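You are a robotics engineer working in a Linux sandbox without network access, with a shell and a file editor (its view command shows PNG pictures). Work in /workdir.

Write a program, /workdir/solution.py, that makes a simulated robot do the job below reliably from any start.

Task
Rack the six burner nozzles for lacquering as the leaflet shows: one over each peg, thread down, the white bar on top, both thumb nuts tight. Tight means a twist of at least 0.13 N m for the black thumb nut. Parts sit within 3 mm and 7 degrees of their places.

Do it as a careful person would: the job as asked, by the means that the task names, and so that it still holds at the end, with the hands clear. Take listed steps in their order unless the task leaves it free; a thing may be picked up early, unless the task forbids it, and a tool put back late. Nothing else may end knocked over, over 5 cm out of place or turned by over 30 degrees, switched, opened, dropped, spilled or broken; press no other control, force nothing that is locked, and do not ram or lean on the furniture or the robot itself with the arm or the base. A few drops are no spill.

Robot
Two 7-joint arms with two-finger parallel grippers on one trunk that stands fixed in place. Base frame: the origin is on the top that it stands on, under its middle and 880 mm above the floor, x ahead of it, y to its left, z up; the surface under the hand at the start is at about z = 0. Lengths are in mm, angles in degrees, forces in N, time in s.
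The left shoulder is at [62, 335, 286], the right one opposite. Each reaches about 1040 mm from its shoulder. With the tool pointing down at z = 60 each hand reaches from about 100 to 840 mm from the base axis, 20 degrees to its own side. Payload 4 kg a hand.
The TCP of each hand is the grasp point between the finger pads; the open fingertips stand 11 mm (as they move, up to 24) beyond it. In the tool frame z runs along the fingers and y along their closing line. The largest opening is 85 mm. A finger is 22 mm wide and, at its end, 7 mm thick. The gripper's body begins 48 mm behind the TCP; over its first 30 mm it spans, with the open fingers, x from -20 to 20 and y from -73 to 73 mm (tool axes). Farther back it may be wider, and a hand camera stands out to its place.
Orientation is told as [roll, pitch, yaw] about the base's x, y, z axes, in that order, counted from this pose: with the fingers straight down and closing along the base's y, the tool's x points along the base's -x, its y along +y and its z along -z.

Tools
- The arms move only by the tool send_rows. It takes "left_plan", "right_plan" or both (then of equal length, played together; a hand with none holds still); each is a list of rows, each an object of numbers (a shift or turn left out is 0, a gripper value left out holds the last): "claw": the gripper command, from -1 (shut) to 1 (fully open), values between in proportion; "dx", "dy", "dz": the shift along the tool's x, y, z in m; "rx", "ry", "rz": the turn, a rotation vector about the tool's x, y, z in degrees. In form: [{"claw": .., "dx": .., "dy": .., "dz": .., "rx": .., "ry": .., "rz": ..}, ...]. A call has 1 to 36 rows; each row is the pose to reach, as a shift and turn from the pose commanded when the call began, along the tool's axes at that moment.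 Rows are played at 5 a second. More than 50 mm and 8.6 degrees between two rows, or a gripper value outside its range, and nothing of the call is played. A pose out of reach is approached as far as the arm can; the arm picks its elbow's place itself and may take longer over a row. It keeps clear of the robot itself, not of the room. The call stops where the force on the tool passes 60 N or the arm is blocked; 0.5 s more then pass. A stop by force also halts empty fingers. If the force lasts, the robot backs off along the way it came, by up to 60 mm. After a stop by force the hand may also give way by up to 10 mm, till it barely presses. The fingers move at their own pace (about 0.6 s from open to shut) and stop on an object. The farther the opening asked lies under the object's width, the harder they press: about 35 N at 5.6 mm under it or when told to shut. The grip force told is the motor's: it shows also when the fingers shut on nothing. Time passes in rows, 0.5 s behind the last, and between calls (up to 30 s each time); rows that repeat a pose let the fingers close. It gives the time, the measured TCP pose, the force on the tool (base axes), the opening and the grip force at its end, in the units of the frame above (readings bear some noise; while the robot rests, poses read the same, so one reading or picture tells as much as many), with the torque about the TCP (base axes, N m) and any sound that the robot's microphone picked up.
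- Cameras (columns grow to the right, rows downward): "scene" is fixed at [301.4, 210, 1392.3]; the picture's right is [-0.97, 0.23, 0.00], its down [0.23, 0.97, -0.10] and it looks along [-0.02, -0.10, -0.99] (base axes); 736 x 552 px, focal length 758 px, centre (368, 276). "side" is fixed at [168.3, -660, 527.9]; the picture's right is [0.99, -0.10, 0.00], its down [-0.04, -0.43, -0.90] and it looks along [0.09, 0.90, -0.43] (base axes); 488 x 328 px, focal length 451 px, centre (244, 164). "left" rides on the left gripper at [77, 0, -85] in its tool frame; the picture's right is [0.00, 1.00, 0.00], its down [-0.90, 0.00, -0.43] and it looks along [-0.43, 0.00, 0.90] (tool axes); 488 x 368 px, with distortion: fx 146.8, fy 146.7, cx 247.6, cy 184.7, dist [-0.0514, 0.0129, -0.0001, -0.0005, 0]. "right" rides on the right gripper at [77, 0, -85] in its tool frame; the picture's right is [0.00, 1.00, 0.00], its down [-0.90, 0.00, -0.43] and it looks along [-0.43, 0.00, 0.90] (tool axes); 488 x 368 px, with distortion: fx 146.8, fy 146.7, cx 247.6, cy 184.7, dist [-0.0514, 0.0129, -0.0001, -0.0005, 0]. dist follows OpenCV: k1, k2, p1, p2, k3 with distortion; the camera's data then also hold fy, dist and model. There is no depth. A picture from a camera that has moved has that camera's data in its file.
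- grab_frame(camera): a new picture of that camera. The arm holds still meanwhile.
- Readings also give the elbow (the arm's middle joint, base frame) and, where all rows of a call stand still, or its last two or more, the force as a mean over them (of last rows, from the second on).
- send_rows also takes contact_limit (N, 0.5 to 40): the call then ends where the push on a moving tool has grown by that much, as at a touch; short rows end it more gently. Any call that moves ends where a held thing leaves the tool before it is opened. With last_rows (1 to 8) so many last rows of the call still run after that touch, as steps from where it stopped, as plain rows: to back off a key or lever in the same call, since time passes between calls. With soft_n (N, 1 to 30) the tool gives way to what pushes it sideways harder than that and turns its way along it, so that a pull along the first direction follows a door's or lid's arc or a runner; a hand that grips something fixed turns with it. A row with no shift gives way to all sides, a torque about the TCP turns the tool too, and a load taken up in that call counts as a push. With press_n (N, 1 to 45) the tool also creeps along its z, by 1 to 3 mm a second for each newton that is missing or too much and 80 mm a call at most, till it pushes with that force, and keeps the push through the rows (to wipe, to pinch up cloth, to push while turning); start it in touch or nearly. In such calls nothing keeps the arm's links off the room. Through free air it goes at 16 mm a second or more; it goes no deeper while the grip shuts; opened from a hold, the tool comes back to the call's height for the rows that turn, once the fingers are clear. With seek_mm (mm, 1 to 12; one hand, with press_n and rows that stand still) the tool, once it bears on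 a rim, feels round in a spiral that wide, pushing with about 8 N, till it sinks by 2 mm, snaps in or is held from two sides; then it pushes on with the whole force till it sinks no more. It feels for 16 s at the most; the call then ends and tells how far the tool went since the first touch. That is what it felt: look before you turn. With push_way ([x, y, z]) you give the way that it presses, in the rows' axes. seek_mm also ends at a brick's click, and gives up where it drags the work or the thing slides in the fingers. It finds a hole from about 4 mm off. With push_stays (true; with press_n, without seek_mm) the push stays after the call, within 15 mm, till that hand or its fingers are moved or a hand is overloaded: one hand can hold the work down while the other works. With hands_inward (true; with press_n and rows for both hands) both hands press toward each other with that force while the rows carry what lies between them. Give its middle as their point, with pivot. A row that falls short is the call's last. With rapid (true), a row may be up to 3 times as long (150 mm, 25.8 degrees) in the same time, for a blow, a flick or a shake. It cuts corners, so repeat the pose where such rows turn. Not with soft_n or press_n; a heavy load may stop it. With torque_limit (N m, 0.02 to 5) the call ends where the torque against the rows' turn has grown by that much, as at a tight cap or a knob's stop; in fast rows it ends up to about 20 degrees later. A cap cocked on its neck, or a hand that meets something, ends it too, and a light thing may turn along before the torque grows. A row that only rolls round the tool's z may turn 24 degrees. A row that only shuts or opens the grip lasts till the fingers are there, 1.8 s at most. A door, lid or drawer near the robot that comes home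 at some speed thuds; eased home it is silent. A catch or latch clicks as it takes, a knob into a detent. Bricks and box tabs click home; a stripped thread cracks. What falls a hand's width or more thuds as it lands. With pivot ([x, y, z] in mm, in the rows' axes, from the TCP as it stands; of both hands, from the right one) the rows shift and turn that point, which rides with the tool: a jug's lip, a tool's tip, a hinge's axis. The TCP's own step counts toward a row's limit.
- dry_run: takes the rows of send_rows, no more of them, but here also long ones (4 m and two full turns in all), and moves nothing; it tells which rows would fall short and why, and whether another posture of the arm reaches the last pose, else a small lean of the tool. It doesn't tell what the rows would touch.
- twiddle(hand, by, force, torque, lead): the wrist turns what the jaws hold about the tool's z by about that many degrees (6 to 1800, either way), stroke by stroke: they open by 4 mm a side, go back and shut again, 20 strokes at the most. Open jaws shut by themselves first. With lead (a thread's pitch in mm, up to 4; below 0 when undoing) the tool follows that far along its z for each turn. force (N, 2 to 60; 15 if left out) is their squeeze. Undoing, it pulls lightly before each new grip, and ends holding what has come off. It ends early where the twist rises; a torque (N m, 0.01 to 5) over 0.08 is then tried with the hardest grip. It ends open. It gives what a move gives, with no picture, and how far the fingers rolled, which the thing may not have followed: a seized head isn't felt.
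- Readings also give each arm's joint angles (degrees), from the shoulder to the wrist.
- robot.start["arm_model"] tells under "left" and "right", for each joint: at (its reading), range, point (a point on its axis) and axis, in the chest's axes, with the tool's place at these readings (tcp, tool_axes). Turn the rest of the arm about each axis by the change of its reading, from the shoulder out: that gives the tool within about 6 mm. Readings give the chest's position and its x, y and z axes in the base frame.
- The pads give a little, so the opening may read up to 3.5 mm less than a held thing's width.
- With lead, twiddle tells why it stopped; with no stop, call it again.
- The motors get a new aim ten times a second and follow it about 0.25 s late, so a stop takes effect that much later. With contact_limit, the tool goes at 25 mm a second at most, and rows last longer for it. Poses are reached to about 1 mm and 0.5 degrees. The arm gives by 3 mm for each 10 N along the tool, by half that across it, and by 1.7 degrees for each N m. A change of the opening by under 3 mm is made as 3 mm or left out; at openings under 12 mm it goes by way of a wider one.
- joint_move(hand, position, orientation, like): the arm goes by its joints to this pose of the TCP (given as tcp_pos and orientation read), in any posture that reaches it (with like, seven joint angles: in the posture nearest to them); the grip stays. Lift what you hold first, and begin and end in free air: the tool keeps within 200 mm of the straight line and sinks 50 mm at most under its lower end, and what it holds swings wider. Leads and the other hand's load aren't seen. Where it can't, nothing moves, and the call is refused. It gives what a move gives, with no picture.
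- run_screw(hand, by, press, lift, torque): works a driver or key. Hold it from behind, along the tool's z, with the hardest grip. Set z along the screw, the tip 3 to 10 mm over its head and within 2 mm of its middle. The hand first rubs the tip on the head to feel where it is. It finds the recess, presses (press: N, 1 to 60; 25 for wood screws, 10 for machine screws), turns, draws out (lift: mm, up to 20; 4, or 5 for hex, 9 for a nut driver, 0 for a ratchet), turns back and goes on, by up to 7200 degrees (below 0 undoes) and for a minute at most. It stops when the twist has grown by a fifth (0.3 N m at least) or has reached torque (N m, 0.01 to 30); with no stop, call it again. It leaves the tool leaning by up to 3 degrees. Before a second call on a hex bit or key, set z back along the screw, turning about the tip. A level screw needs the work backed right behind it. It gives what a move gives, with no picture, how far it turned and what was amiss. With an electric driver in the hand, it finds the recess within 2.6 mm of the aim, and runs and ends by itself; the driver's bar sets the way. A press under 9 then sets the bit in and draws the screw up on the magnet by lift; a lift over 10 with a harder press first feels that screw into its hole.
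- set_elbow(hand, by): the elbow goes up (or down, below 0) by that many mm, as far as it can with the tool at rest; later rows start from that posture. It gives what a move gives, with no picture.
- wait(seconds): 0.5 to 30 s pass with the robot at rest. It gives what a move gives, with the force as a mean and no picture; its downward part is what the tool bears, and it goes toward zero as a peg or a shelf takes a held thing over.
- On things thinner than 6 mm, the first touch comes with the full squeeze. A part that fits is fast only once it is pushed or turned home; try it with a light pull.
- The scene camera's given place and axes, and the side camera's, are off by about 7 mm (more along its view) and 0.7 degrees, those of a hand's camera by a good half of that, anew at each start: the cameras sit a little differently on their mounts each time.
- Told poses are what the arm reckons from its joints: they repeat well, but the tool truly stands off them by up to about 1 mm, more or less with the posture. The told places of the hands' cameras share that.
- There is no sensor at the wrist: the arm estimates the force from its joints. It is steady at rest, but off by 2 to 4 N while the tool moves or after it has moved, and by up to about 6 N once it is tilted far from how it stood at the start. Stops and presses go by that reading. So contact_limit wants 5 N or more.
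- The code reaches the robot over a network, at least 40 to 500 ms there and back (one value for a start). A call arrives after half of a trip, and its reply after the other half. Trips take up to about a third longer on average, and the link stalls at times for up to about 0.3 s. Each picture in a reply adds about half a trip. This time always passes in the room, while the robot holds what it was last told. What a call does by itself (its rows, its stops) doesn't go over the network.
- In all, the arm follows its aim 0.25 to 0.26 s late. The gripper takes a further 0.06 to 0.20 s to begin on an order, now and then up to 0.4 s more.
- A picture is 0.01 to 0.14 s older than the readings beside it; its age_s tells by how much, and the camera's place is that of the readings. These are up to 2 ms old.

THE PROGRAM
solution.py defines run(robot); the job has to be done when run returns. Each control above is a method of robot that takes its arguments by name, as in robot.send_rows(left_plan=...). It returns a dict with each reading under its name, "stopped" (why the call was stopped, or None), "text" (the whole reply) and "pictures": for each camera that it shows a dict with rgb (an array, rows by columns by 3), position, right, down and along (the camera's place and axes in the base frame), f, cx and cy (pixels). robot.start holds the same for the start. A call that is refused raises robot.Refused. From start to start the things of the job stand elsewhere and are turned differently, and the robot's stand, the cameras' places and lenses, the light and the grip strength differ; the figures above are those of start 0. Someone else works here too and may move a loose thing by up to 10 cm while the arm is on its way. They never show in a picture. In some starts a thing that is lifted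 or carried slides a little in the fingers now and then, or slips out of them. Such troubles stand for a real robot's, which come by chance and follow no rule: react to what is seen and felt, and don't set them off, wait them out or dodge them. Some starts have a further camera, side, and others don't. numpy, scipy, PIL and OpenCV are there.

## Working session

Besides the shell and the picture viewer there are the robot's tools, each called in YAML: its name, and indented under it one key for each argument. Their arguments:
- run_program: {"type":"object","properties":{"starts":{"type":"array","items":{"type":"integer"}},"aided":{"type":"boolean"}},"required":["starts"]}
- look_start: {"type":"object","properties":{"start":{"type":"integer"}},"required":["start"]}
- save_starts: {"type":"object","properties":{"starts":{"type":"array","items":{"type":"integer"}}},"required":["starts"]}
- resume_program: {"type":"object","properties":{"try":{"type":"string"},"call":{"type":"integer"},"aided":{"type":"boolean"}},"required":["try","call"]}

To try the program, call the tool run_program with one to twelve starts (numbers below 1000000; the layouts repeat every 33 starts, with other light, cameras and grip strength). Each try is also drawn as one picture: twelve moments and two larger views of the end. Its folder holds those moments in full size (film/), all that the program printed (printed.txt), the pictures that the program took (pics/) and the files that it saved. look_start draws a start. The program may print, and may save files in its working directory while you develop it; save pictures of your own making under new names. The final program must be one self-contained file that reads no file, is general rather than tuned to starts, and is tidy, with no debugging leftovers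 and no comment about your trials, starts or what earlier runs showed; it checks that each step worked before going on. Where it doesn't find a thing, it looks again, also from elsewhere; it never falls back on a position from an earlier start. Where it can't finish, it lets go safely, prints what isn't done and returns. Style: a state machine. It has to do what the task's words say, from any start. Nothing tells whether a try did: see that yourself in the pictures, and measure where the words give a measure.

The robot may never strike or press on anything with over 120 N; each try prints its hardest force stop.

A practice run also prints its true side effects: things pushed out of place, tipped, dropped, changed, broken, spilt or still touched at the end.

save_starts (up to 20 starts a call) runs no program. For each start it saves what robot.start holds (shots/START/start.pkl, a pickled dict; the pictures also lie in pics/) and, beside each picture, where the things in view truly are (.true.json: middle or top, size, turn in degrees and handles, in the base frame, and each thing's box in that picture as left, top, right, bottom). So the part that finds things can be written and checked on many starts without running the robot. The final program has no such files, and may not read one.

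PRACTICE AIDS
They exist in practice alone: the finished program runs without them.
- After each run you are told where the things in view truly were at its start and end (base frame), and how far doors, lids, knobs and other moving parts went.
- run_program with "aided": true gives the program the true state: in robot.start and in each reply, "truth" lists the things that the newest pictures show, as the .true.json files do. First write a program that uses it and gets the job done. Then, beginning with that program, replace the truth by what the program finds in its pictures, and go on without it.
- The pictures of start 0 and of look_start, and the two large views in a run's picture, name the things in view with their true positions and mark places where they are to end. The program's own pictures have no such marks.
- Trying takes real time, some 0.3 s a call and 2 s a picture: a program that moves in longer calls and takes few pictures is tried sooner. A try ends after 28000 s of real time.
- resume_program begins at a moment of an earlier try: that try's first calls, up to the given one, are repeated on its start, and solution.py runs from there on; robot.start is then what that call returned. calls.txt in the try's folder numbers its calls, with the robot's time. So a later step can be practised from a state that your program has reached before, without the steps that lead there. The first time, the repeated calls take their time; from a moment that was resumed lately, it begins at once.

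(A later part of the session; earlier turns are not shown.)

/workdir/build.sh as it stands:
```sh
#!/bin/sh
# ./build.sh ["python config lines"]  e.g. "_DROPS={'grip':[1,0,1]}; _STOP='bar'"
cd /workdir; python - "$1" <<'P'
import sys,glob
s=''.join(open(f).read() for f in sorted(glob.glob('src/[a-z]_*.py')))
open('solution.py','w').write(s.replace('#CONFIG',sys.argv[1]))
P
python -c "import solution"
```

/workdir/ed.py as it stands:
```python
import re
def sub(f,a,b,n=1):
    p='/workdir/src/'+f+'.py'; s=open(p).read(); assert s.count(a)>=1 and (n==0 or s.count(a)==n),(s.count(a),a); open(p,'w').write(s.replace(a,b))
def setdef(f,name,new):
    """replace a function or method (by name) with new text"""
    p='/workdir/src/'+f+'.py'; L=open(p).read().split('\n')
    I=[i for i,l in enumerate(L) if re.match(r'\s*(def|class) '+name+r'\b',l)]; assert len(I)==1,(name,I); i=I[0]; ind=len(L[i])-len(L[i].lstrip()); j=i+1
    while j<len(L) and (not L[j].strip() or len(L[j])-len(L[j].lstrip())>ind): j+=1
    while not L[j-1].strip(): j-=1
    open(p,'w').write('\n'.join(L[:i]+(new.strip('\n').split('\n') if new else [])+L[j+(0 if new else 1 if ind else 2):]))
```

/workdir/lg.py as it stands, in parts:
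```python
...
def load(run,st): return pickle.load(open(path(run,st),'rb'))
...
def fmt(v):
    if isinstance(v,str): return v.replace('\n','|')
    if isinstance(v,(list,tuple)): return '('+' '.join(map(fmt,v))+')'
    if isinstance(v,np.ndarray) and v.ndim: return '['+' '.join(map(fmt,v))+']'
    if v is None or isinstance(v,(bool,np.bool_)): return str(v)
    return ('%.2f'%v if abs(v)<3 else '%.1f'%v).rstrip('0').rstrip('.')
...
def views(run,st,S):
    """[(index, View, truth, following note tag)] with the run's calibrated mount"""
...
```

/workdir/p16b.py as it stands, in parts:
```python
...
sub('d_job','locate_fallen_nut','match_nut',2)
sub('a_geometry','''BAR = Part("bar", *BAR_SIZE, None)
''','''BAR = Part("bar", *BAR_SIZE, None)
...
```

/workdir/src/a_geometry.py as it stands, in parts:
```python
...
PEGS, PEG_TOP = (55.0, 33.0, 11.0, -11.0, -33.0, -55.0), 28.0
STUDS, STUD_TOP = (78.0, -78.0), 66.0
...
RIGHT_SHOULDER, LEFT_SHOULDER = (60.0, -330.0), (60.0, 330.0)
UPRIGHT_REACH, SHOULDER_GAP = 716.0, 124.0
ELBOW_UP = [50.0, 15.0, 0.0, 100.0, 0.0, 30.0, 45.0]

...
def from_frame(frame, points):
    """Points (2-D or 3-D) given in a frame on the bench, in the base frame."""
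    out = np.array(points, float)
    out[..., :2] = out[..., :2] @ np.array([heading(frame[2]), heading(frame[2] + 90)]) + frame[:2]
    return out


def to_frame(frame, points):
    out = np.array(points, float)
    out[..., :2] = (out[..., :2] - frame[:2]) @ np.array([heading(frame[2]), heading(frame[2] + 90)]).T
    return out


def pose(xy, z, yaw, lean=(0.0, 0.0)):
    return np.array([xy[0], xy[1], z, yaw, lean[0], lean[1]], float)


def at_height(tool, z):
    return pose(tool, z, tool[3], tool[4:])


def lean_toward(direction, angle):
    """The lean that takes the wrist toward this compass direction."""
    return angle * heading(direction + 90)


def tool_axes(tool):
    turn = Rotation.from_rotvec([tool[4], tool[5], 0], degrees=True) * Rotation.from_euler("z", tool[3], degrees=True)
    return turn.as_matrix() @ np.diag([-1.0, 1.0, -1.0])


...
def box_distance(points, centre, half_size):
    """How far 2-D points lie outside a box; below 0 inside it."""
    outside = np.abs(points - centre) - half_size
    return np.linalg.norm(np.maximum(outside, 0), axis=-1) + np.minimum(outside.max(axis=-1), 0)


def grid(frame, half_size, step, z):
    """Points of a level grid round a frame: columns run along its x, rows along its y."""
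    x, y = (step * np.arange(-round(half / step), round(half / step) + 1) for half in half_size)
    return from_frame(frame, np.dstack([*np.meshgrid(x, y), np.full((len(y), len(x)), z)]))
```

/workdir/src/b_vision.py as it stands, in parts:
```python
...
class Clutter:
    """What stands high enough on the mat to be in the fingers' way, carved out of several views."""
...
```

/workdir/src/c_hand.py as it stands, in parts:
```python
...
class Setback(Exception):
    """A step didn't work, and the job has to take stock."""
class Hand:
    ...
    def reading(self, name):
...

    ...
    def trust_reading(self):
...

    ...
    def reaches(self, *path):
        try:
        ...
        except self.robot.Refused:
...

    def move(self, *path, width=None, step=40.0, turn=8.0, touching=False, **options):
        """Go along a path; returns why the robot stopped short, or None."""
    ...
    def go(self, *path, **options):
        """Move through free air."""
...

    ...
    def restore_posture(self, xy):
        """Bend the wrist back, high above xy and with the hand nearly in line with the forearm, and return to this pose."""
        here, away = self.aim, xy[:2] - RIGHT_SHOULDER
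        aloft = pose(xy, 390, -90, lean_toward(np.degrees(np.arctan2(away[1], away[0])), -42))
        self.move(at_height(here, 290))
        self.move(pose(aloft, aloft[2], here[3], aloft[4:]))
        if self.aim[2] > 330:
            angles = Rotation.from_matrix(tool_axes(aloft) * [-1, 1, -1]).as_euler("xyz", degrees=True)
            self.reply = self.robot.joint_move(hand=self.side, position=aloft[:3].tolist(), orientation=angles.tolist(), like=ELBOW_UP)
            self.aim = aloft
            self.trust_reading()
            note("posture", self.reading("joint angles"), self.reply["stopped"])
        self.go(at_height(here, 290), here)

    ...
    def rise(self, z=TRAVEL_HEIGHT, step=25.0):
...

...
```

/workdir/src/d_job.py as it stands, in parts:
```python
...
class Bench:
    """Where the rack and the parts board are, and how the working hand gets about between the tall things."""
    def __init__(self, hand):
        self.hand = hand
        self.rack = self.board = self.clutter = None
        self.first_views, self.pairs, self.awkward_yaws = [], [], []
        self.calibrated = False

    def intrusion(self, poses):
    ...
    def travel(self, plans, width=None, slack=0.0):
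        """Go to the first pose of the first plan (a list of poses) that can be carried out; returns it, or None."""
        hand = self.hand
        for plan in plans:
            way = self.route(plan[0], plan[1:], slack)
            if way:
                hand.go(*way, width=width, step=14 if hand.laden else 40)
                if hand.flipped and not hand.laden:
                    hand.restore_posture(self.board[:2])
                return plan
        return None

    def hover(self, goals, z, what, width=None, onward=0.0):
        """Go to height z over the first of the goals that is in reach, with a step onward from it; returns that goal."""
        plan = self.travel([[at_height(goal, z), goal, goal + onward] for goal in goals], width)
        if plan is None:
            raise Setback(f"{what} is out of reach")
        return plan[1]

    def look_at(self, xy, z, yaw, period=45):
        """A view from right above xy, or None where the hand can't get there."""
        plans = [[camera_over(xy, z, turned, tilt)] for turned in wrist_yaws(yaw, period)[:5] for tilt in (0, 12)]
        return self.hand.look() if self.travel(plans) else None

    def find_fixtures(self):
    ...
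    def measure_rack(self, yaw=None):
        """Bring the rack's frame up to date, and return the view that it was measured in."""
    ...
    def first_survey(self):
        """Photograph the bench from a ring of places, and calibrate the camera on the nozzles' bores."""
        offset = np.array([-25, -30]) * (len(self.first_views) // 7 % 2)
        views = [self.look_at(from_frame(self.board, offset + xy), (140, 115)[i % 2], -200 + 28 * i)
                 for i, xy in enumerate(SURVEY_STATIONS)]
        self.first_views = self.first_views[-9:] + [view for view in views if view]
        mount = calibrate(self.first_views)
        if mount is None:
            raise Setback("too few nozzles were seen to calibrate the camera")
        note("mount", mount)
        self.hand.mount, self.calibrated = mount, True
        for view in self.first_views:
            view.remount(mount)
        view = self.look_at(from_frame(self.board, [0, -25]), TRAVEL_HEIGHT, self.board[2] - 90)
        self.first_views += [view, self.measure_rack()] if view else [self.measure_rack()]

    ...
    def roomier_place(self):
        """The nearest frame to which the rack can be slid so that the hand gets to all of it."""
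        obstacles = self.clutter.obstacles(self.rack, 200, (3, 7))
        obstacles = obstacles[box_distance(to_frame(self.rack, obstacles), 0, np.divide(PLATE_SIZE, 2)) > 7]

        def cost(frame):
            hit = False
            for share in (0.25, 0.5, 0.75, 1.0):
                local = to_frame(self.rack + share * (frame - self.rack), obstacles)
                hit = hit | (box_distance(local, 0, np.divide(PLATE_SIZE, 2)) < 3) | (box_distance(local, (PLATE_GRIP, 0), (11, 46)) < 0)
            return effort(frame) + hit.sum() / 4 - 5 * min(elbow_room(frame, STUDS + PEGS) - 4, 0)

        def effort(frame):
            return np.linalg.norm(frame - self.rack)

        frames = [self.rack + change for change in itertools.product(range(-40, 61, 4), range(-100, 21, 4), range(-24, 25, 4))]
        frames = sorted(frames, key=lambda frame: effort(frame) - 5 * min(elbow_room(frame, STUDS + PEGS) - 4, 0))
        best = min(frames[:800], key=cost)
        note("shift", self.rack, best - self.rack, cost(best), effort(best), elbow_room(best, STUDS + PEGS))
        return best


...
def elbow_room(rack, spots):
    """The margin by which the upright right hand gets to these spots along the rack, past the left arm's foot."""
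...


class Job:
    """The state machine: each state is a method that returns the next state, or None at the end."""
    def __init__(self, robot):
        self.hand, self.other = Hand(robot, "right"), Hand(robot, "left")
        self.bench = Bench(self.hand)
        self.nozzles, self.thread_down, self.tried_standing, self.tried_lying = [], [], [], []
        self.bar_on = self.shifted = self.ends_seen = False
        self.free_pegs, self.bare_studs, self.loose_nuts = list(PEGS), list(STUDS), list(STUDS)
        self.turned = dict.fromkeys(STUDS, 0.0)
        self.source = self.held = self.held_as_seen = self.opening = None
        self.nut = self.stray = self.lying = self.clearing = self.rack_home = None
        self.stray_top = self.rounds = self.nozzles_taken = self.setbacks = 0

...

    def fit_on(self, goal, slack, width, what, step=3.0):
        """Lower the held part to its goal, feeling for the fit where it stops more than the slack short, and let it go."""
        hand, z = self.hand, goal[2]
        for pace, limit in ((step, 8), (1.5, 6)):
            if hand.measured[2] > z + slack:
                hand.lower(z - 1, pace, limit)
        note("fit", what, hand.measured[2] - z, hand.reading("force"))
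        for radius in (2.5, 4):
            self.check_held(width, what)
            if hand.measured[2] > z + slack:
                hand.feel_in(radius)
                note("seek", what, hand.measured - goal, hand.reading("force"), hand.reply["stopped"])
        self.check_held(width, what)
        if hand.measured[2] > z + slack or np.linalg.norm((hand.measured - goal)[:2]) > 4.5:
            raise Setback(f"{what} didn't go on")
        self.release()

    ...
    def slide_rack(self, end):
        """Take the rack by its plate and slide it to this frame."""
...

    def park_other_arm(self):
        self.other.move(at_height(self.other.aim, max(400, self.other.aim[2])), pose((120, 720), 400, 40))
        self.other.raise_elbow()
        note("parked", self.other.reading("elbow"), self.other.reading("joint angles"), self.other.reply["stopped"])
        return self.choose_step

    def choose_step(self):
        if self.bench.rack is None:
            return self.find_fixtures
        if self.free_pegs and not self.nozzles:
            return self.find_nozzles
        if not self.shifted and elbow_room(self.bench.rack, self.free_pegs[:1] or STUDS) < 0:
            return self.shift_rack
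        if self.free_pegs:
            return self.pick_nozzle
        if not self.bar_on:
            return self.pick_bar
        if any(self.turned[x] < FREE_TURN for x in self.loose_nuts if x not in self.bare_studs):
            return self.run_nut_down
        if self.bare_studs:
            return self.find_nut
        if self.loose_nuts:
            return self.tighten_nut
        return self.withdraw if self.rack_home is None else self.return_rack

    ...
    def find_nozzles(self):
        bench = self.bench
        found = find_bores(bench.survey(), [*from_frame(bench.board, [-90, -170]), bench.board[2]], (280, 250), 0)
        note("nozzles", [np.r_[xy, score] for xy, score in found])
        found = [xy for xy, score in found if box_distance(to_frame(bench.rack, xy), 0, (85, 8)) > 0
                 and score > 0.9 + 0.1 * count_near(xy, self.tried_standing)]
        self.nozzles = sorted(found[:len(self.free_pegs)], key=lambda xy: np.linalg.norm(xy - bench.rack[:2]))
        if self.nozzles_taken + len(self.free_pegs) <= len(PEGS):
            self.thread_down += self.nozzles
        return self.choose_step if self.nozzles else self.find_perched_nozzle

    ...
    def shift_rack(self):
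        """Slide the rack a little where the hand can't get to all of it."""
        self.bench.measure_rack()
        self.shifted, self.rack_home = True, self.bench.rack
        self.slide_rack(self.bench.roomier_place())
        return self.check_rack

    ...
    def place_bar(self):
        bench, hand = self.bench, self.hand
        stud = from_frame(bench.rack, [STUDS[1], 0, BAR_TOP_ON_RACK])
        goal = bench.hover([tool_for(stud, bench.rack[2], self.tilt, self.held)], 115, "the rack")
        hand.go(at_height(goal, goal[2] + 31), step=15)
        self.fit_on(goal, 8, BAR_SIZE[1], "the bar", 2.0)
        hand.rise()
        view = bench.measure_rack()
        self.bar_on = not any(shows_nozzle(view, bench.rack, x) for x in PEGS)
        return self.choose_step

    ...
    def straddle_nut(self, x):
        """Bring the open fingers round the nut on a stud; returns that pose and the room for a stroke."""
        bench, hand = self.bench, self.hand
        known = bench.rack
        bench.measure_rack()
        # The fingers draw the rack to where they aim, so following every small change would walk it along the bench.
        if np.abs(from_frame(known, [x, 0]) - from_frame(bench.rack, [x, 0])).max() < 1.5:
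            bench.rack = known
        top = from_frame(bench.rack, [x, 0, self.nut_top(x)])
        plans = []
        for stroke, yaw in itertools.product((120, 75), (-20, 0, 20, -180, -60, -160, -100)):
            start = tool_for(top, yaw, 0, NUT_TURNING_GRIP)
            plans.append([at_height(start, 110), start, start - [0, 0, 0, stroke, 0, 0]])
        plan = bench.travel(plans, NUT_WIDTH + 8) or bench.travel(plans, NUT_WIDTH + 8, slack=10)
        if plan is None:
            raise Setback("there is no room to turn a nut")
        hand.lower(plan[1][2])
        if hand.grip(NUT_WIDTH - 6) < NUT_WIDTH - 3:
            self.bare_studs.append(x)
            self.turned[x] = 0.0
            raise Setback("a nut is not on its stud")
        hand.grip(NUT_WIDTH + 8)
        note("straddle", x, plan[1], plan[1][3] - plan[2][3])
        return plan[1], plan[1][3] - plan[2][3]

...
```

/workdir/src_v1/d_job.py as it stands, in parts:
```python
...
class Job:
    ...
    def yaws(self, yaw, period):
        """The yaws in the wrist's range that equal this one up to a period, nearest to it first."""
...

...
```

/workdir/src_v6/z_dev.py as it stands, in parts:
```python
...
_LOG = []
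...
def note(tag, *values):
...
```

run_program:
  starts: [51,52,50,56]
  aided: true

```text
start 51: the program ran to its end; ended at 1442 s after 2761 calls; force stops 0; side effects: none; picture: runs/037_start51/film.png
truly, at the start (base frame, mm): steel lacquering rack middle [178.0, 289.0, 33.0], turned -76.0 degrees; burner nozzle middle [284.0, 186.0, 17.0], turned -83.0 degrees; burner nozzle middle [293.0, 165.0, 17.0], turned -84.0 degrees; burner nozzle middle [279.0, 262.0, 17.0], turned 32.0 degrees; burner nozzle middle [295.0, 130.0, 17.0], turned -170.0 degrees; burner nozzle middle [331.0, 271.0, 17.0], turned 114.0 degrees; burner nozzle middle [415.0, 185.0, 17.0], turned 149.0 degrees; white keeper bar middle [334.0, 346.0, 23.0], turned 6.0 degrees; black thumb nut middle [284.0, 394.0, 17.0], turned 96.0 degrees; black thumb nut middle [373.0, 403.0, 17.0], turned 96.0 degrees; cleaner lid middle [333.0, 582.0, 223.0], turned -84.0 degrees; ultrasonic cleaner middle [333.0, 582.0, 105.0], turned -84.0 degrees; domed cap middle [342.0, 44.0, 26.0], turned -84.0 degrees; domed cap middle [345.0, 14.0, 25.0], turned -84.0 degrees; domed cap middle [347.0, -22.0, 25.0], turned -84.0 degrees; air chamber middle [380.0, 71.0, 21.0], turned -117.0 degrees
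truly, at the end (base frame, mm): steel lacquering rack middle [188.0, 290.0, 33.0], turned -86.0 degrees; burner nozzle middle [190.0, 256.0, 28.0], turned -91.0 degrees; burner nozzle middle [187.0, 300.0, 28.0], turned -129.0 degrees; burner nozzle middle [192.0, 235.0, 28.0], turned 23.0 degrees; burner nozzle middle [185.0, 323.0, 28.0], turned -171.0 degrees; burner nozzle middle [189.0, 278.0, 28.0], turned 105.0 degrees; burner nozzle middle [184.0, 345.0, 28.0], turned 149.0 degrees; white keeper bar middle [188.0, 290.0, 49.0], turned 94.0 degrees; black thumb nut middle [182.0, 368.0, 66.0], turned 95.0 degrees; black thumb nut middle [194.0, 212.0, 66.0], turned -4.0 degrees; threaded pipe nipple middle [215.0, 162.0, 6.0], turned -67.0 degrees; threaded pipe nipple middle [225.0, 149.0, 6.0], turned -74.0 degrees; threaded pipe nipple middle [175.0, 141.0, 6.0], turned -71.0 degrees; threaded pipe nipple middle [230.0, 137.0, 6.0], turned -75.0 degrees; threaded pipe nipple middle [181.0, 129.0, 6.0], turned -71.0 degrees; threaded pipe nipple middle [188.0, 118.0, 6.0], turned -71.0 degrees
truly, parts that move: cleaner timer turns from 0 (shut) to 270 (open) degrees: 0 at the start, 0 to 0 on the way, 0 at the end
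place_nozzle: a peg is out of reach
place_nozzle: a peg is out of reach
place_nozzle: a peg is out of reach
place_nozzle: a peg is out of reach
run_nut_down: there is no room to turn a nut
run_nut_down: there is no room to turn a nut
run_nut_down: there is no room to turn a nut
run_nut_down: there is no room to turn a nut
run_nut_down: there is no room to turn a nut
run_nut_down: there is no room to turn a nut
run_nut_down: there is no room to turn a nut
run_nut_down: there is no room to turn a nut
run_nut_down: there is no room to turn a nut
run_nut_down: there is no room to turn a nut
run_nut_down: there is no room to turn a nut
run_nut_down: there is no room to turn a nut
run_nut_down: there is no room to turn a nut
run_nut_down: there is no room to turn a nut
run_nut_down: there is no room to turn a nut
run_nut_down: there is no room to turn a nut
run_nut_down: there is no room to turn a nut
Not done: 2 nut(s) not tight

start 52: the program ran to its end; ended at 375 s after 269 calls; force stops 0; side effects: none; picture: runs/037_start52/film.png
truly, at the start (base frame, mm): steel lacquering rack middle [244.0, 62.0, 33.0], turned -90.0 degrees; burner nozzle middle [471.0, -49.0, 17.0], turned 104.0 degrees; burner nozzle middle [479.0, -7.0, 17.0], turned -76.0 degrees; burner nozzle middle [435.0, 11.0, 17.0], turned -57.0 degrees; burner nozzle middle [316.0, 7.0, 17.0], turned 156.0 degrees; burner nozzle middle [476.0, -128.0, 17.0], turned -77.0 degrees; burner nozzle middle [357.0, 10.0, 17.0], turned 104.0 degrees; white keeper bar middle [412.0, 87.0, 23.0], turned -6.0 degrees; black thumb nut middle [373.0, 144.0, 17.0], turned 84.0 degrees; black thumb nut middle [462.0, 135.0, 17.0], turned 84.0 degrees; cleaner lid middle [458.0, 319.0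, 223.0], turned -96.0 degrees; cleaner timer middle [354.0, 256.0, 61.0], turned to 0.0 degrees (shut 0.0, open 270.0); ultrasonic cleaner middle [458.0, 319.0, 105.0], turned -96.0 degrees; 17 mm spanner middle [684.0, -110.0, 408.0], turned 162.0 degrees; air chamber middle [408.0, -148.0, 21.0], turned -41.0 degrees; air chamber middle [409.0, -112.0, 21.0], turned -4.0 degrees
truly, at the end (base frame, mm): steel lacquering rack middle [244.0, 62.0, 33.0], turned -90.0 degrees; burner nozzle middle [243.0, 95.0, 28.0], turned 105.0 degrees; burner nozzle middle [243.0, 73.0, 28.0], turned -76.0 degrees; burner nozzle middle [243.0, 51.0, 28.0], turned -56.0 degrees; burner nozzle middle [244.0, 7.0, 28.0], turned 156.0 degrees; burner nozzle middle [243.0, 117.0, 28.0], turned -78.0 degrees; burner nozzle middle [244.0, 29.0, 28.0], turned 105.0 degrees; white keeper bar middle [244.0, 62.0, 49.0], turned -89.0 degrees; black thumb nut middle [244.0, -16.0, 66.0], turned 21.0 degrees; black thumb nut middle [243.0, 140.0, 66.0], turned -12.0 degrees; cleaner timer middle [354.0, 256.0, 61.0], turned to 0.0 degrees (shut 0.0, open 270.0); wire basket middle [277.0, 296.0, 47.0], turned -96.0 degrees; nozzle rack parts board middle [415.0, 112.0, 10.0], turned -6.0 degrees; threaded pipe nipple middle [259.0, -70.0, 6.0], turned -78.0 degrees; domed cap middle [375.0, -49.0, 15.0], turned -176.0 degrees; threaded pipe nipple middle [216.0, -82.0, 6.0], turned -82.0 degrees
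truly, parts that move: cleaner timer turns from 0 (shut) to 270 (open) degrees: 0 at the start, 0 to 0 on the way, 0 at the end
Not done: 2 nut(s) not tight

start 50: the program ran to its end; ended at 499 s after 381 calls; force stops 0; side effects: none; picture: runs/037_start50/film.png
truly, at the start (base frame, mm): steel lacquering rack middle [177.0, 341.0, 33.0], turned -81.0 degrees; burner nozzle middle [331.0, 319.0, 17.0], turned 101.0 degrees; burner nozzle middle [296.0, 297.0, 17.0], turned 156.0 degrees; burner nozzle middle [266.0, 250.0, 17.0], turned -60.0 degrees; burner nozzle middle [421.0, 269.0, 17.0], turned -67.0 degrees; burner nozzle middle [258.0, 298.0, 17.0], turned -149.0 degrees; burner nozzle middle [288.0, 213.0, 17.0], turned 148.0 degrees; white keeper bar middle [340.0, 387.0, 23.0], turned 9.0 degrees; black thumb nut middle [287.0, 433.0, 17.0], turned 99.0 degrees; black thumb nut middle [376.0, 447.0, 17.0], turned 99.0 degrees; cleaner lid middle [308.0, 623.0, 223.0], turned -79.0 degrees; ultrasonic cleaner plug middle [593.0, 719.0, 170.0], turned -79.0 degrees; ultrasonic cleaner middle [308.0, 623.0, 105.0], turned -79.0 degrees; ultrasonic cleaner cord middle [508.0, 706.0, 30.0]; lid middle [249.0, 821.0, 164.0], turned -79.0 degrees; cleaner timer middle [226.0, 534.0, 61.0], turned to 0.0 degrees (shut 0.0, open 270.0)
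truly, at the end (base frame, mm): steel lacquering rack middle [185.0, 296.0, 33.0], turned -88.0 degrees; burner nozzle middle [185.0, 307.0, 28.0], turned 100.0 degrees; burner nozzle middle [185.0, 285.0, 28.0], turned 156.0 degrees; burner nozzle middle [186.0, 263.0, 28.0], turned -66.0 degrees; burner nozzle middle [183.0, 351.0, 28.0], turned -67.0 degrees; burner nozzle middle [187.0, 241.0, 28.0], turned -156.0 degrees; burner nozzle middle [184.0, 329.0, 28.0], turned 157.0 degrees; white keeper bar middle [185.0, 297.0, 49.0], turned 91.0 degrees; black thumb nut middle [183.0, 374.0, 66.0], turned -10.0 degrees; black thumb nut middle [187.0, 218.0, 66.0], turned -11.0 degrees; cleaner timer middle [226.0, 534.0, 61.0], turned to 0.0 degrees (shut 0.0, open 270.0); nozzle rack parts board middle [336.0, 412.0, 10.0], turned 9.0 degrees; wire basket middle [141.0, 550.0, 47.0], turned -79.0 degrees; threaded pipe nipple middle [227.0, 194.0, 6.0], turned -62.0 degrees; domed cap middle [333.0, 247.0, 15.0], turned -160.0 degrees; air chamber middle [362.0, 274.0, 21.0], turned -71.0 degrees
truly, parts that move: cleaner timer turns from 0 (shut) to 270 (open) degrees: 0 at the start, 0 to 0 on the way, 0 at the end; clamp lever turns from 0 (shut) to 90 (open) degrees: 0 at the start, 0 to 0 on the way, 0 at the end
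place_bar: the bar didn't go on
pick_nut: a nut is no longer where it was seen
Not done: 2 nut(s) not tight

start 56: the program ran to its end; ended at 381 s after 293 calls; force stops 0; side effects: none; picture: runs/037_start56/film.png
truly, at the start (base frame, mm): steel lacquering rack middle [231.0, 116.0, 33.0], turned -84.0 degrees; burner nozzle middle [382.0, 98.0, 17.0], turned -130.0 degrees; burner nozzle middle [433.0, 91.0, 17.0], turned 36.0 degrees; burner nozzle middle [302.0, 90.0, 17.0], turned -129.0 degrees; burner nozzle middle [476.0, 55.0, 17.0], turned -57.0 degrees; burner nozzle middle [315.0, 37.0, 17.0], turned -74.0 degrees; burner nozzle middle [177.0, 137.0, 17.0], turned -168.0 degrees; white keeper bar middle [380.0, 161.0, 23.0], turned 6.0 degrees; black thumb nut middle [330.0, 209.0, 17.0], turned 96.0 degrees; black thumb nut middle [420.0, 218.0, 17.0], turned 96.0 degrees; cleaner lid middle [380.0, 397.0, 223.0], turned -84.0 degrees; lid middle [340.0, 599.0, 164.0], turned -84.0 degrees; ultrasonic cleaner middle [380.0, 397.0, 105.0], turned -84.0 degrees; air chamber middle [406.0, 6.0, 21.0], turned -156.0 degrees; air chamber middle [402.0, 44.0, 21.0], turned -76.0 degrees; air chamber middle [415.0, -35.0, 21.0], turned 8.0 degrees
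truly, at the end (base frame, mm): steel lacquering rack middle [231.0, 115.0, 33.0], turned -84.0 degrees; burner nozzle middle [230.0, 126.0, 28.0], turned -129.0 degrees; burner nozzle middle [228.0, 148.0, 28.0], turned 33.0 degrees; burner nozzle middle [234.0, 82.0, 28.0], turned -128.0 degrees; burner nozzle middle [226.0, 170.0, 28.0], turned -58.0 degrees; burner nozzle middle [232.0, 104.0, 28.0], turned -74.0 degrees; burner nozzle middle [237.0, 60.0, 28.0], turned -109.0 degrees; white keeper bar middle [231.0, 115.0, 49.0], turned -84.0 degrees; black thumb nut middle [239.0, 38.0, 66.0], turned -6.0 degrees; black thumb nut middle [224.0, 193.0, 66.0], turned -7.0 degrees; cleaner timer middle [290.0, 316.0, 61.0], turned to 0.0 degrees (shut 0.0, open 270.0); wire basket middle [207.0, 340.0, 47.0], turned -84.0 degrees; nozzle rack parts board middle [377.0, 186.0, 10.0], turned 6.0 degrees; domed cap middle [370.0, 20.0, 15.0], turned -165.0 degrees; threaded pipe nipple middle [259.0, -22.0, 6.0], turned -67.0 degrees; air chamber middle [402.0, 44.0, 21.0], turned -76.0 degrees
truly, parts that move: cleaner timer turns from 0 (shut) to 270 (open) degrees: 0 at the start, 0 to 0 on the way, 0 at the end
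place_bar: the bar didn't go on
regroup: the held thing left the tool
Not done: 2 nut(s) not tight
```

```bash
cd /workdir; python lg.py 37 all parked,fake,over,seek,blocked,fit | awk '/^==/{print ""; print; next}{$1="";$2=""; sub(/\[[^\]]*\]$/,""); printf "%s;",substr($0,2,90)}' | sed 's/the nozzle//g' | cut -c1-1100; python - <<'E'
import lg
L=lg.load(37,51)
k=[i for i,e in enumerate(L) if e.get('tag')=='setback']
print([e['text'][-300:] for e in L if e['call']=='set_elbow'])
for i in (k[0],k[4]):
    print([e['right_joint angles'] for e in L[:i] if 'right_joint angles' in e][-1])
    seen=set()
    for e in L[i-60:i]:
        if e['call']=='dry_run':
            t=e['text'].split('(')[-1][7:70]
            if t[:25] not in seen: seen.add(t[:25]); print(e['text'][:200])
E
```

```text
== 50
 parked [90.9 408.2 698.1] [-64.3 11.1 21.9 77.5 -4 92.3 -134.2] None; fake -3.5; blocked 17.1; over -4 0.01 1.74; fit  0.4 ; fake -6.7; blocked 16.9; over -8.1 -0.13 1.56; fit  0.3 ; fake 7.3; blocked 17.4; over 7.1 -0.16 1.8; fit  0.6 ; fake 5.5; blocked 17.4; over 4.8 -0.34 1.43; fit  0.1 ; fake 7.1; blocked 17.7; over 6.7 -0.01 1.77; fit  0.6 ; fake 6.7; blocked 17.7; over 7.3 -0.29 1.53; fit  0.5 ; fake 3.7; fit the bar 20.9 ; seek the bar [0.97 4.6 -0.35 0.22 0.7 0.11] [-1.5 -1.5 2.2] stopped in row 3 (right hand); fake 0; fit the bar -0.35 ; fake 2.96; over 3 0.43 18.6; fit the nut -0.1 ; fake 6.4; over 6.5 0.31 18.5; fit the nut -0.1 ;
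== 51
 parked [154 408.9 687.9] [-35.7 16.1 63.8 78.4 -14.4 94.3 -122.5] None; fake -3.6; blocked 15.3; over -4.1 0.12 1.44; fit  -0.7 ; fake -5.7; blocked 16.3; over -6.7 0.07 1.43; fit  17.6 ; seek  [-0.61 2.16 0.2 0.04 -0.02 0.1] [1.3 -1.5 1.8] stopped in row 3 (right ha; fake -3.8; blocked 15.1; over -4.4 -0.02 1.63; fit  -1.5 ; fake -4; blocked 17.1; over -4.2 -0.01 1.59; fit  0.4 ; fake 6.6; blocked 17.3; over 6.5 0.46 1.42; fit  0.4 ; fake -6.7; fake -2.74; fake -7.4; fake -6.4; fake 4.6; blocked 15.6; over 5.6 0.19 1.66; fit  -1.5 ; fake 0; fit the bar -0.24 ; fake 6.7; over 6.6 0.54 16.4; fit the nut -0.2 ; fake -7.2; over -7 0 16.1; fit the nut -0.1 ;
== 52
 parked [-120 554.9 591.9] [49.5 -44 71.4 78.4 45.1 111.3 175.5] None; fake -2.84; blocked 17; over -3.1 -0.36 1.28; fit  0.3 ; fake 4.5; blocked 17.2; over 4 -0.29 0.83; fit  0.1 ; fake 7.1; blocked 17.4; over 6.2 -0.25 0.87; fit  0.2 ; fake 6.3; blocked 17.5; over 6.2 -0.22 0.91; fit  0.3 ; fake -6.7; blocked 17.2; over -7.5 -0.15 1.22; fit  0.4 ; fake -5.9; blocked 17; over -7 -0.23 1.14; fit  -0 ; fake 2.92; fit the bar 20.6 ; seek the bar [1.21 3.4 -0.6 -0.16 -0.2 0.2] [-0.6 2.4 -0.3] stopped in row 3 (right hand); fake -4.5; over -4.6 0.99 17; fit the nut -0.2 ; fake 7.3; over 7 0.47 19.8; fit the nut -0.2 ;
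== 56
 parked [99.1 405.7 698] [-58.4 11.3 29.8 77.8 -5.8 92.3 -132.6] None; fake -5.5; blocked 17.2; over -6.7 0.11 1.4; fit  0.2 ; fake -7.2; blocked 16.8; over -8.4 0.19 1.85; fit  0.4 ; fake -2.55; blocked 17; over -3.2 -0 1.68; fit  0.5 ; fake -3.9; blocked 19.2; over -3.6 0.09 1.19; fit  2.5 ; fake -3.2; blocked 17.3; over -3.8 -0.06 1.06; fit  17.9 ; seek  [0.2 1.66 0.1 -0.22 0.48 0.25] [1 -0.5 -0.3] stopped in row 3 (right hand; fake 7.3; blocked 17.6; over 7.8 -0.19 1.2; fit  0.4 ; fake 5.8; fit the bar 21.1 ; seek the bar [0.53 1.82 20.5 1.13 0.27 0.23] [-0.7 -1.2 9] None; seek the bar [-0.37 4.7 0.27 0.61 4.8 0.13] [0.6 -1.3 -1.1] stopped in row 3 (right hand); fake 0; fit the bar -0.16 ; fake -6.4; over -6.6 -0.33 16.2; fit the nut -0.1 ; fake 6.6; over 6.5 -0.13 17.5; fit the nut 0.1 ;
['ce: [0.2, 0.2, 0.2]\nright_moment: [-0.02, 0.05, 0.01]\nright_gripper_width: 85.3\nright_grasp_force: 0.1\nright_joint angles: [49.2, 23.5, 0.9, 76.3, -0.4, 80.2, 131.7]\nright_elbow: [174.1, -206.1, 672.1]\nchest position: [0.2, -0.0, 285.6]\nchest axes: [[1.0, 0.0, 0.0], [0.0, 1.0, 0.0], [0.0, 0.0, 1.0]]']
[56.2, 53.0, 2.0, 60.3, -1.7, 66.8, 39.9]
every row is in reach
right hand would fall short: row 3 (row 3: the arm would meet the other arm; short by 6.0 mm and 0.0 degrees; another posture of the arm reaches the last pose)
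[70.0, 43.5, -10.9, 77.3, 8.5, 59.5, 11.8]
right hand would fall short: row 2 (row 2: the arm would meet the other arm; short by 27.0 mm and 4.0 degrees; another posture of the arm reaches the last pose)
right hand would fall short: row 2, 3, 4, 5, 6, 7, 8 (row 2: the arm would meet the robot's body; short by 45.0 mm and 0.0 degrees; another posture of the arm reaches the last pose)
```

```bash
cd /workdir && cat > p18.py <<'E'
from ed import *
D='d_job'
setdef('c_hand','raise_elbow','')
setdef('c_hand','restore_posture','''
    def take_posture(self, tool, joints):
        """Go by the joints to this pose, in the posture nearest to these joint angles."""
        angles = Rotation.from_matrix(tool_axes(tool) * [-1, 1, -1]).as_euler("xyz", degrees=True)
        self.reply = self.robot.joint_move(hand=self.side, position=tool[:3].tolist(), orientation=angles.tolist(), like=joints)
        self.aim = tool
        self.trust_reading()
        note("posture", self.reading("joint angles"), self.reading("elbow"), self.reply["stopped"])

    def restore_posture(self, xy):
        """Bend the wrist back, high above xy and with the hand nearly in line with the forearm, and return to this pose."""
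        here, away = self.aim, xy[:2] - RIGHT_SHOULDER
        aloft = pose(xy, 390, -90, lean_toward(np.degrees(np.arctan2(away[1], away[0])), -42))
        self.move(at_height(here, 290))
        self.move(pose(aloft, aloft[2], here[3], aloft[4:]))
        if self.aim[2] > 330:
            self.take_posture(aloft, WORKING_POSTURE)
        self.go(at_height(here, 290), here)
''')
sub('a_geometry','ELBOW_UP = [50.0, 15.0, 0.0, 100.0, 0.0, 30.0, 45.0]','''WORKING_POSTURE = [50.0, 15.0, 0.0, 100.0, 0.0, 30.0, 45.0]
PARKING_POSTURE = [-90.0, 10.0, 0.0, 77.0, 0.0, 92.0, -138.0]''')
setdef(D,'park_other_arm','''
    def park_other_arm(self):
        """Put the left hand out to its side, with its elbow drawn back from the work."""
        other = self.other
        other.go(at_height(other.aim, max(400, other.aim[2])), pose((120, 720), 400, 40))
        other.take_posture(other.aim, PARKING_POSTURE)
        return self.choose_step
''')
sub(D,'def fit_on(self, goal, slack, width, what, step=3.0):','def fit_on(self, goal, slack, width, what, step=3.0, drift=4.5):')
sub(D,'[:2]) > 4.5:','[:2]) > drift:')
sub(D,'"the bar", 2.0)','"the bar", 2.0, 9.0)')
E
python p18.py; cat > cfg_scan.txt <<'E'
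def _scan(self):
    h,o=self.hand,self.other
    h.rise(280); h.go(pose((300,200),280,-86)); h.go(pose((260,280),125,-86))
    def limit(y,yaws,zs):
        lo,hi=130,230
        for _ in range(5):
            m=(lo+hi)/2
            if h.reaches(pose((240,y-20),zs[0],yaws[0]),pose((m,y),zs[0],yaws[0]),*[pose((m,y),zs[1],w) for w in yaws]): hi=m
            else: lo=m
        return round(hi)
    for xy,like in (((120,720),None),((120,720),[-120,12,-35,77,0,92,-138]),((60,720),[-90,10,0,77,0,92,-138]),((60,860),[-90,25,0,60,0,92,-138])):
        if like:
            o.go(pose(xy,400,40))
            try: o.take_posture(o.aim,like)
            except Exception as e: print('refused',e)
        print(xy,o.reading('elbow'),o.reading('joint angles')[:3],limit(345,[-86],(115,55)),limit(368,[-20,-140],(110,75)),limit(368,[-60,-135],(110,75)),limit(368,[-160,-280],(110,75)))
Job.choose_step=_scan
E
./build.sh "$(cat cfg_scan.txt)"
```

```text
(no output)
```

run_program:
  starts: [51]
  aided: true

```text
start 51: the program ran to its end; ended at 53 s after 92 calls; force stops 0; side effects: none; picture: runs/038_start51/film.png
truly, at the start (base frame, mm): steel lacquering rack middle [178.0, 289.0, 33.0], turned -76.0 degrees; burner nozzle middle [284.0, 186.0, 17.0], turned -83.0 degrees; burner nozzle middle [293.0, 165.0, 17.0], turned -84.0 degrees; burner nozzle middle [279.0, 262.0, 17.0], turned 32.0 degrees; burner nozzle middle [295.0, 130.0, 17.0], turned -170.0 degrees; burner nozzle middle [331.0, 271.0, 17.0], turned 114.0 degrees; burner nozzle middle [415.0, 185.0, 17.0], turned 149.0 degrees; white keeper bar middle [334.0, 346.0, 23.0], turned 6.0 degrees; black thumb nut middle [284.0, 394.0, 17.0], turned 96.0 degrees; black thumb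 nut middle [373.0, 403.0, 17.0], turned 96.0 degrees; cleaner lid middle [333.0, 582.0, 223.0], turned -84.0 degrees; ultrasonic cleaner middle [333.0, 582.0, 105.0], turned -84.0 degrees; domed cap middle [342.0, 44.0, 26.0], turned -84.0 degrees; domed cap middle [345.0, 14.0, 25.0], turned -84.0 degrees; domed cap middle [347.0, -22.0, 25.0], turned -84.0 degrees; air chamber middle [380.0, 71.0, 21.0], turned -117.0 degrees
truly, at the end (base frame, mm): steel lacquering rack middle [178.0, 289.0, 33.0], turned -76.0 degrees; burner nozzle middle [284.0, 186.0, 17.0], turned -83.0 degrees; burner nozzle middle [293.0, 165.0, 17.0], turned -84.0 degrees; burner nozzle middle [279.0, 262.0, 17.0], turned 32.0 degrees; burner nozzle middle [295.0, 130.0, 17.0], turned -170.0 degrees; burner nozzle middle [331.0, 271.0, 17.0], turned 114.0 degrees; burner nozzle middle [415.0, 185.0, 17.0], turned 149.0 degrees; white keeper bar middle [334.0, 346.0, 23.0], turned 6.0 degrees; black thumb nut middle [284.0, 394.0, 17.0], turned 96.0 degrees; black thumb nut middle [373.0, 403.0, 17.0], turned 96.0 degrees; domed cap middle [325.0, 205.0, 15.0], turned -165.0 degrees; air chamber middle [356.0, 229.0, 21.0], turned -76.0 degrees; nozzle rack parts board middle [332.0, 370.0, 10.0], turned 6.0 degrees; air chamber middle [361.0, 191.0, 21.0], turned -156.0 degrees; threaded pipe nipple middle [215.0, 162.0, 6.0], turned -67.0 degrees; air chamber middle [335.0, 165.0, 15.0], turned -165.0 degrees
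(120, 720) [ 66.2 411.  699. ] [-82.2  11.1  -1. ] 192 199 189 189
(120, 720) [ 27.  420.  696.3] [-106.4   13.6  -33.6] 192 202 189 189
(60, 720) [ 54.9 407.1 698.8] [-90.   10.6   0.3] 192 199 189 189
(60, 860) [ 64.  553.  643.2] [-87.6  31.9   6.1] 192 199 189 189
Not done: 6 peg(s) without a nozzle, the bar is not on, 2 nut(s) not on, 2 nut(s) not tight
```

```bash
cd /workdir && cat > p19.py <<'E'
from ed import *
D='d_job'
setdef('c_hand','take_posture','')
sub('c_hand','''            self.take_posture(aloft, WORKING_POSTURE)
''','''            angles = Rotation.from_matrix(tool_axes(aloft) * [-1, 1, -1]).as_euler("xyz", degrees=True)
            self.reply = self.robot.joint_move(hand=self.side, position=aloft[:3].tolist(), orientation=angles.tolist(), like=ELBOW_UP)
            self.aim = aloft
            self.trust_reading()
            note("posture", self.reading("joint angles"), self.reply["stopped"])
''')
sub('a_geometry','''WORKING_POSTURE = [50.0, 15.0, 0.0, 100.0, 0.0, 30.0, 45.0]
PARKING_POSTURE = [-90.0, 10.0, 0.0, 77.0, 0.0, 92.0, -138.0]''','ELBOW_UP = [50.0, 15.0, 0.0, 100.0, 0.0, 30.0, 45.0]')
sub('a_geometry','716.0, 124.0','716.0, 133.0')
setdef(D,'park_other_arm','''
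    def park_other_arm(self):
        self.other.move(at_height(self.other.aim, max(400, self.other.aim[2])), pose((150, 720), 400, 40))
        return self.choose_step
''')
sub(D,'''        self.calibrated = False
''','''        self.calibrated, self.wanted_room = False, 0
''')
sub(D,'''        if plan is None:
            raise Setback(f"{what} is out of reach")
        return plan[1]
''','''        if plan is None:
            raise self.out_of_reach(what)
        return plan[1]

    def out_of_reach(self, what):
        """The setback for something that the hand can't get to. From now on the rack is to leave the arm more room."""
        self.wanted_room = min(self.wanted_room + 5, 15)
        return Setback(f"{what} is out of reach")
''')
sub(D,'raise Setback("there is no room to turn a nut")','raise bench.out_of_reach("a nut on its stud")')
sub(D,'''            return effort(frame) + hit.sum() / 4 - 5 * min(elbow_room(frame, STUDS + PEGS) - 4, 0)

        def effort(frame):
            return np.linalg.norm(frame - self.rack)
''','''            return effort(frame) + hit.sum() / 4

        def effort(frame):
            return np.linalg.norm(frame - self.rack) + 5 * max(self.wanted_room + 4 - elbow_room(frame, STUDS + PEGS), 0)
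''')
sub(D,'''        frames = sorted(frames, key=lambda frame: effort(frame) - 5 * min(elbow_room(frame, STUDS + PEGS) - 4, 0))
        best = min(frames[:800], key=cost)
''','''        best = min(sorted(frames, key=effort)[:800], key=cost)
''')
sub(D,'self.bar_on = self.shifted = self.ends_seen = False','self.bar_on = self.ends_seen = False')
sub(D,'self.clearing = self.rack_home = None','self.clearing = self.rack_home = self.room_made = None')
sub(D,'''        if not self.shifted and elbow_room(self.bench.rack, self.free_pegs[:1] or STUDS) < 0:
''','''        if self.room_made != bench.wanted_room and elbow_room(bench.rack, self.free_pegs[:1] or STUDS) < bench.wanted_room:
''')
sub(D,'''        if self.bench.rack is None:
''','''        bench = self.bench
        if bench.rack is None:
''')
sub(D,'''        self.bench.measure_rack()
        self.shifted, self.rack_home = True, self.bench.rack
        self.slide_rack(self.bench.roomier_place())
''','''        bench = self.bench
        bench.measure_rack()
        if self.rack_home is None:
            self.rack_home = bench.rack
        self.room_made = bench.wanted_room
        self.slide_rack(bench.roomier_place())
''')
E
python p19.py; ./build.sh
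cat > e14.py <<'E'
import lg,solution as S,numpy as np,glob,json
def rack(i):
    for f in glob.glob(f'/workdir/shots/{i%33}/pics/*.true.json'):
        d=json.load(open(f)); d=d if isinstance(d,list) else next(v for v in d.values() if isinstance(v,list))
        for t in d:
            if t['name'].startswith('steel lacq'): return np.array([*t['centre'][:2],t['yaw']])
print([(i,round(S.elbow_room(rack(i),S.STUDS+S.PEGS))) for i in range(33) if rack(i) is not None and S.elbow_room(rack(i),S.STUDS+S.PEGS)<30])
for run,st in ((36,50),(36,51),(35,17),(35,18)):
    L=lg.load(run,st); V=lg.views(run,st,S)
    i0=next(i for i,e in enumerate(L) if e.get('tag')=='board'); f0=max(i for i,e in enumerate(L[:i0]) if e.get('tag')=='find board')
    b=S.Bench(None); b.clutter=S.Clutter([v for v in V if f0<v.i<i0]); b.board=L[i0]['values'][0]; b.rack=[e for e in L[:i0] if e.get('tag')=='rack'][-1]['values'][0]
    for b.wanted_room in (0,5):
        f=b.roomier_place(); c=S.grid(f,(89,30),2,0)[...,:2].reshape(-1,2); g=S.grid([*S.from_frame(f,[45,0]),f[2]],(11,42),2,0)[...,:2].reshape(-1,2)
        print(st,lg.fmt(S._LOG[-1]['values']),'gap to board',[round(S.box_distance(S.to_frame(b.board,p),0,(90,50)).min()) for p in (c,g)])
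E
python e14.py
```

```text
[(0, 29), (8, 22), (9, -7), (15, 22), (17, -39), (18, -28), (24, 7)]
50 ([176.4 340.4 -81.3] [16 -52 -16] 57.1 57.1 3.9) gap to board [18, 99]
50 ([176.4 340.4 -81.3] [20 -56 -20] 67.4 64.4 8.7) gap to board [9, 105]
51 ([177.6 288.5 -75.7] [20 0 -16] 25.6 25.6 5.6) gap to board [10, 58]
51 ([177.6 288.5 -75.7] [28 -4 -12] 32 30.7 9) gap to board [9, 58]
17 ([175.9 341.1 -81.3] [16 -52 -20] 58 58 4.4) gap to board [15, 103]
17 ([175.9 341.1 -81.3] [20 -56 -20] 70.5 67.3 8.1) gap to board [11, 106]
18 ([178.2 289.9 -75.7] [20 0 -12] 24.4 24.4 3.8) gap to board [16, 53]
18 ([178.2 289.9 -75.7] [32 -8 -8] 33.9 33.9 11.3) gap to board [9, 59]
```

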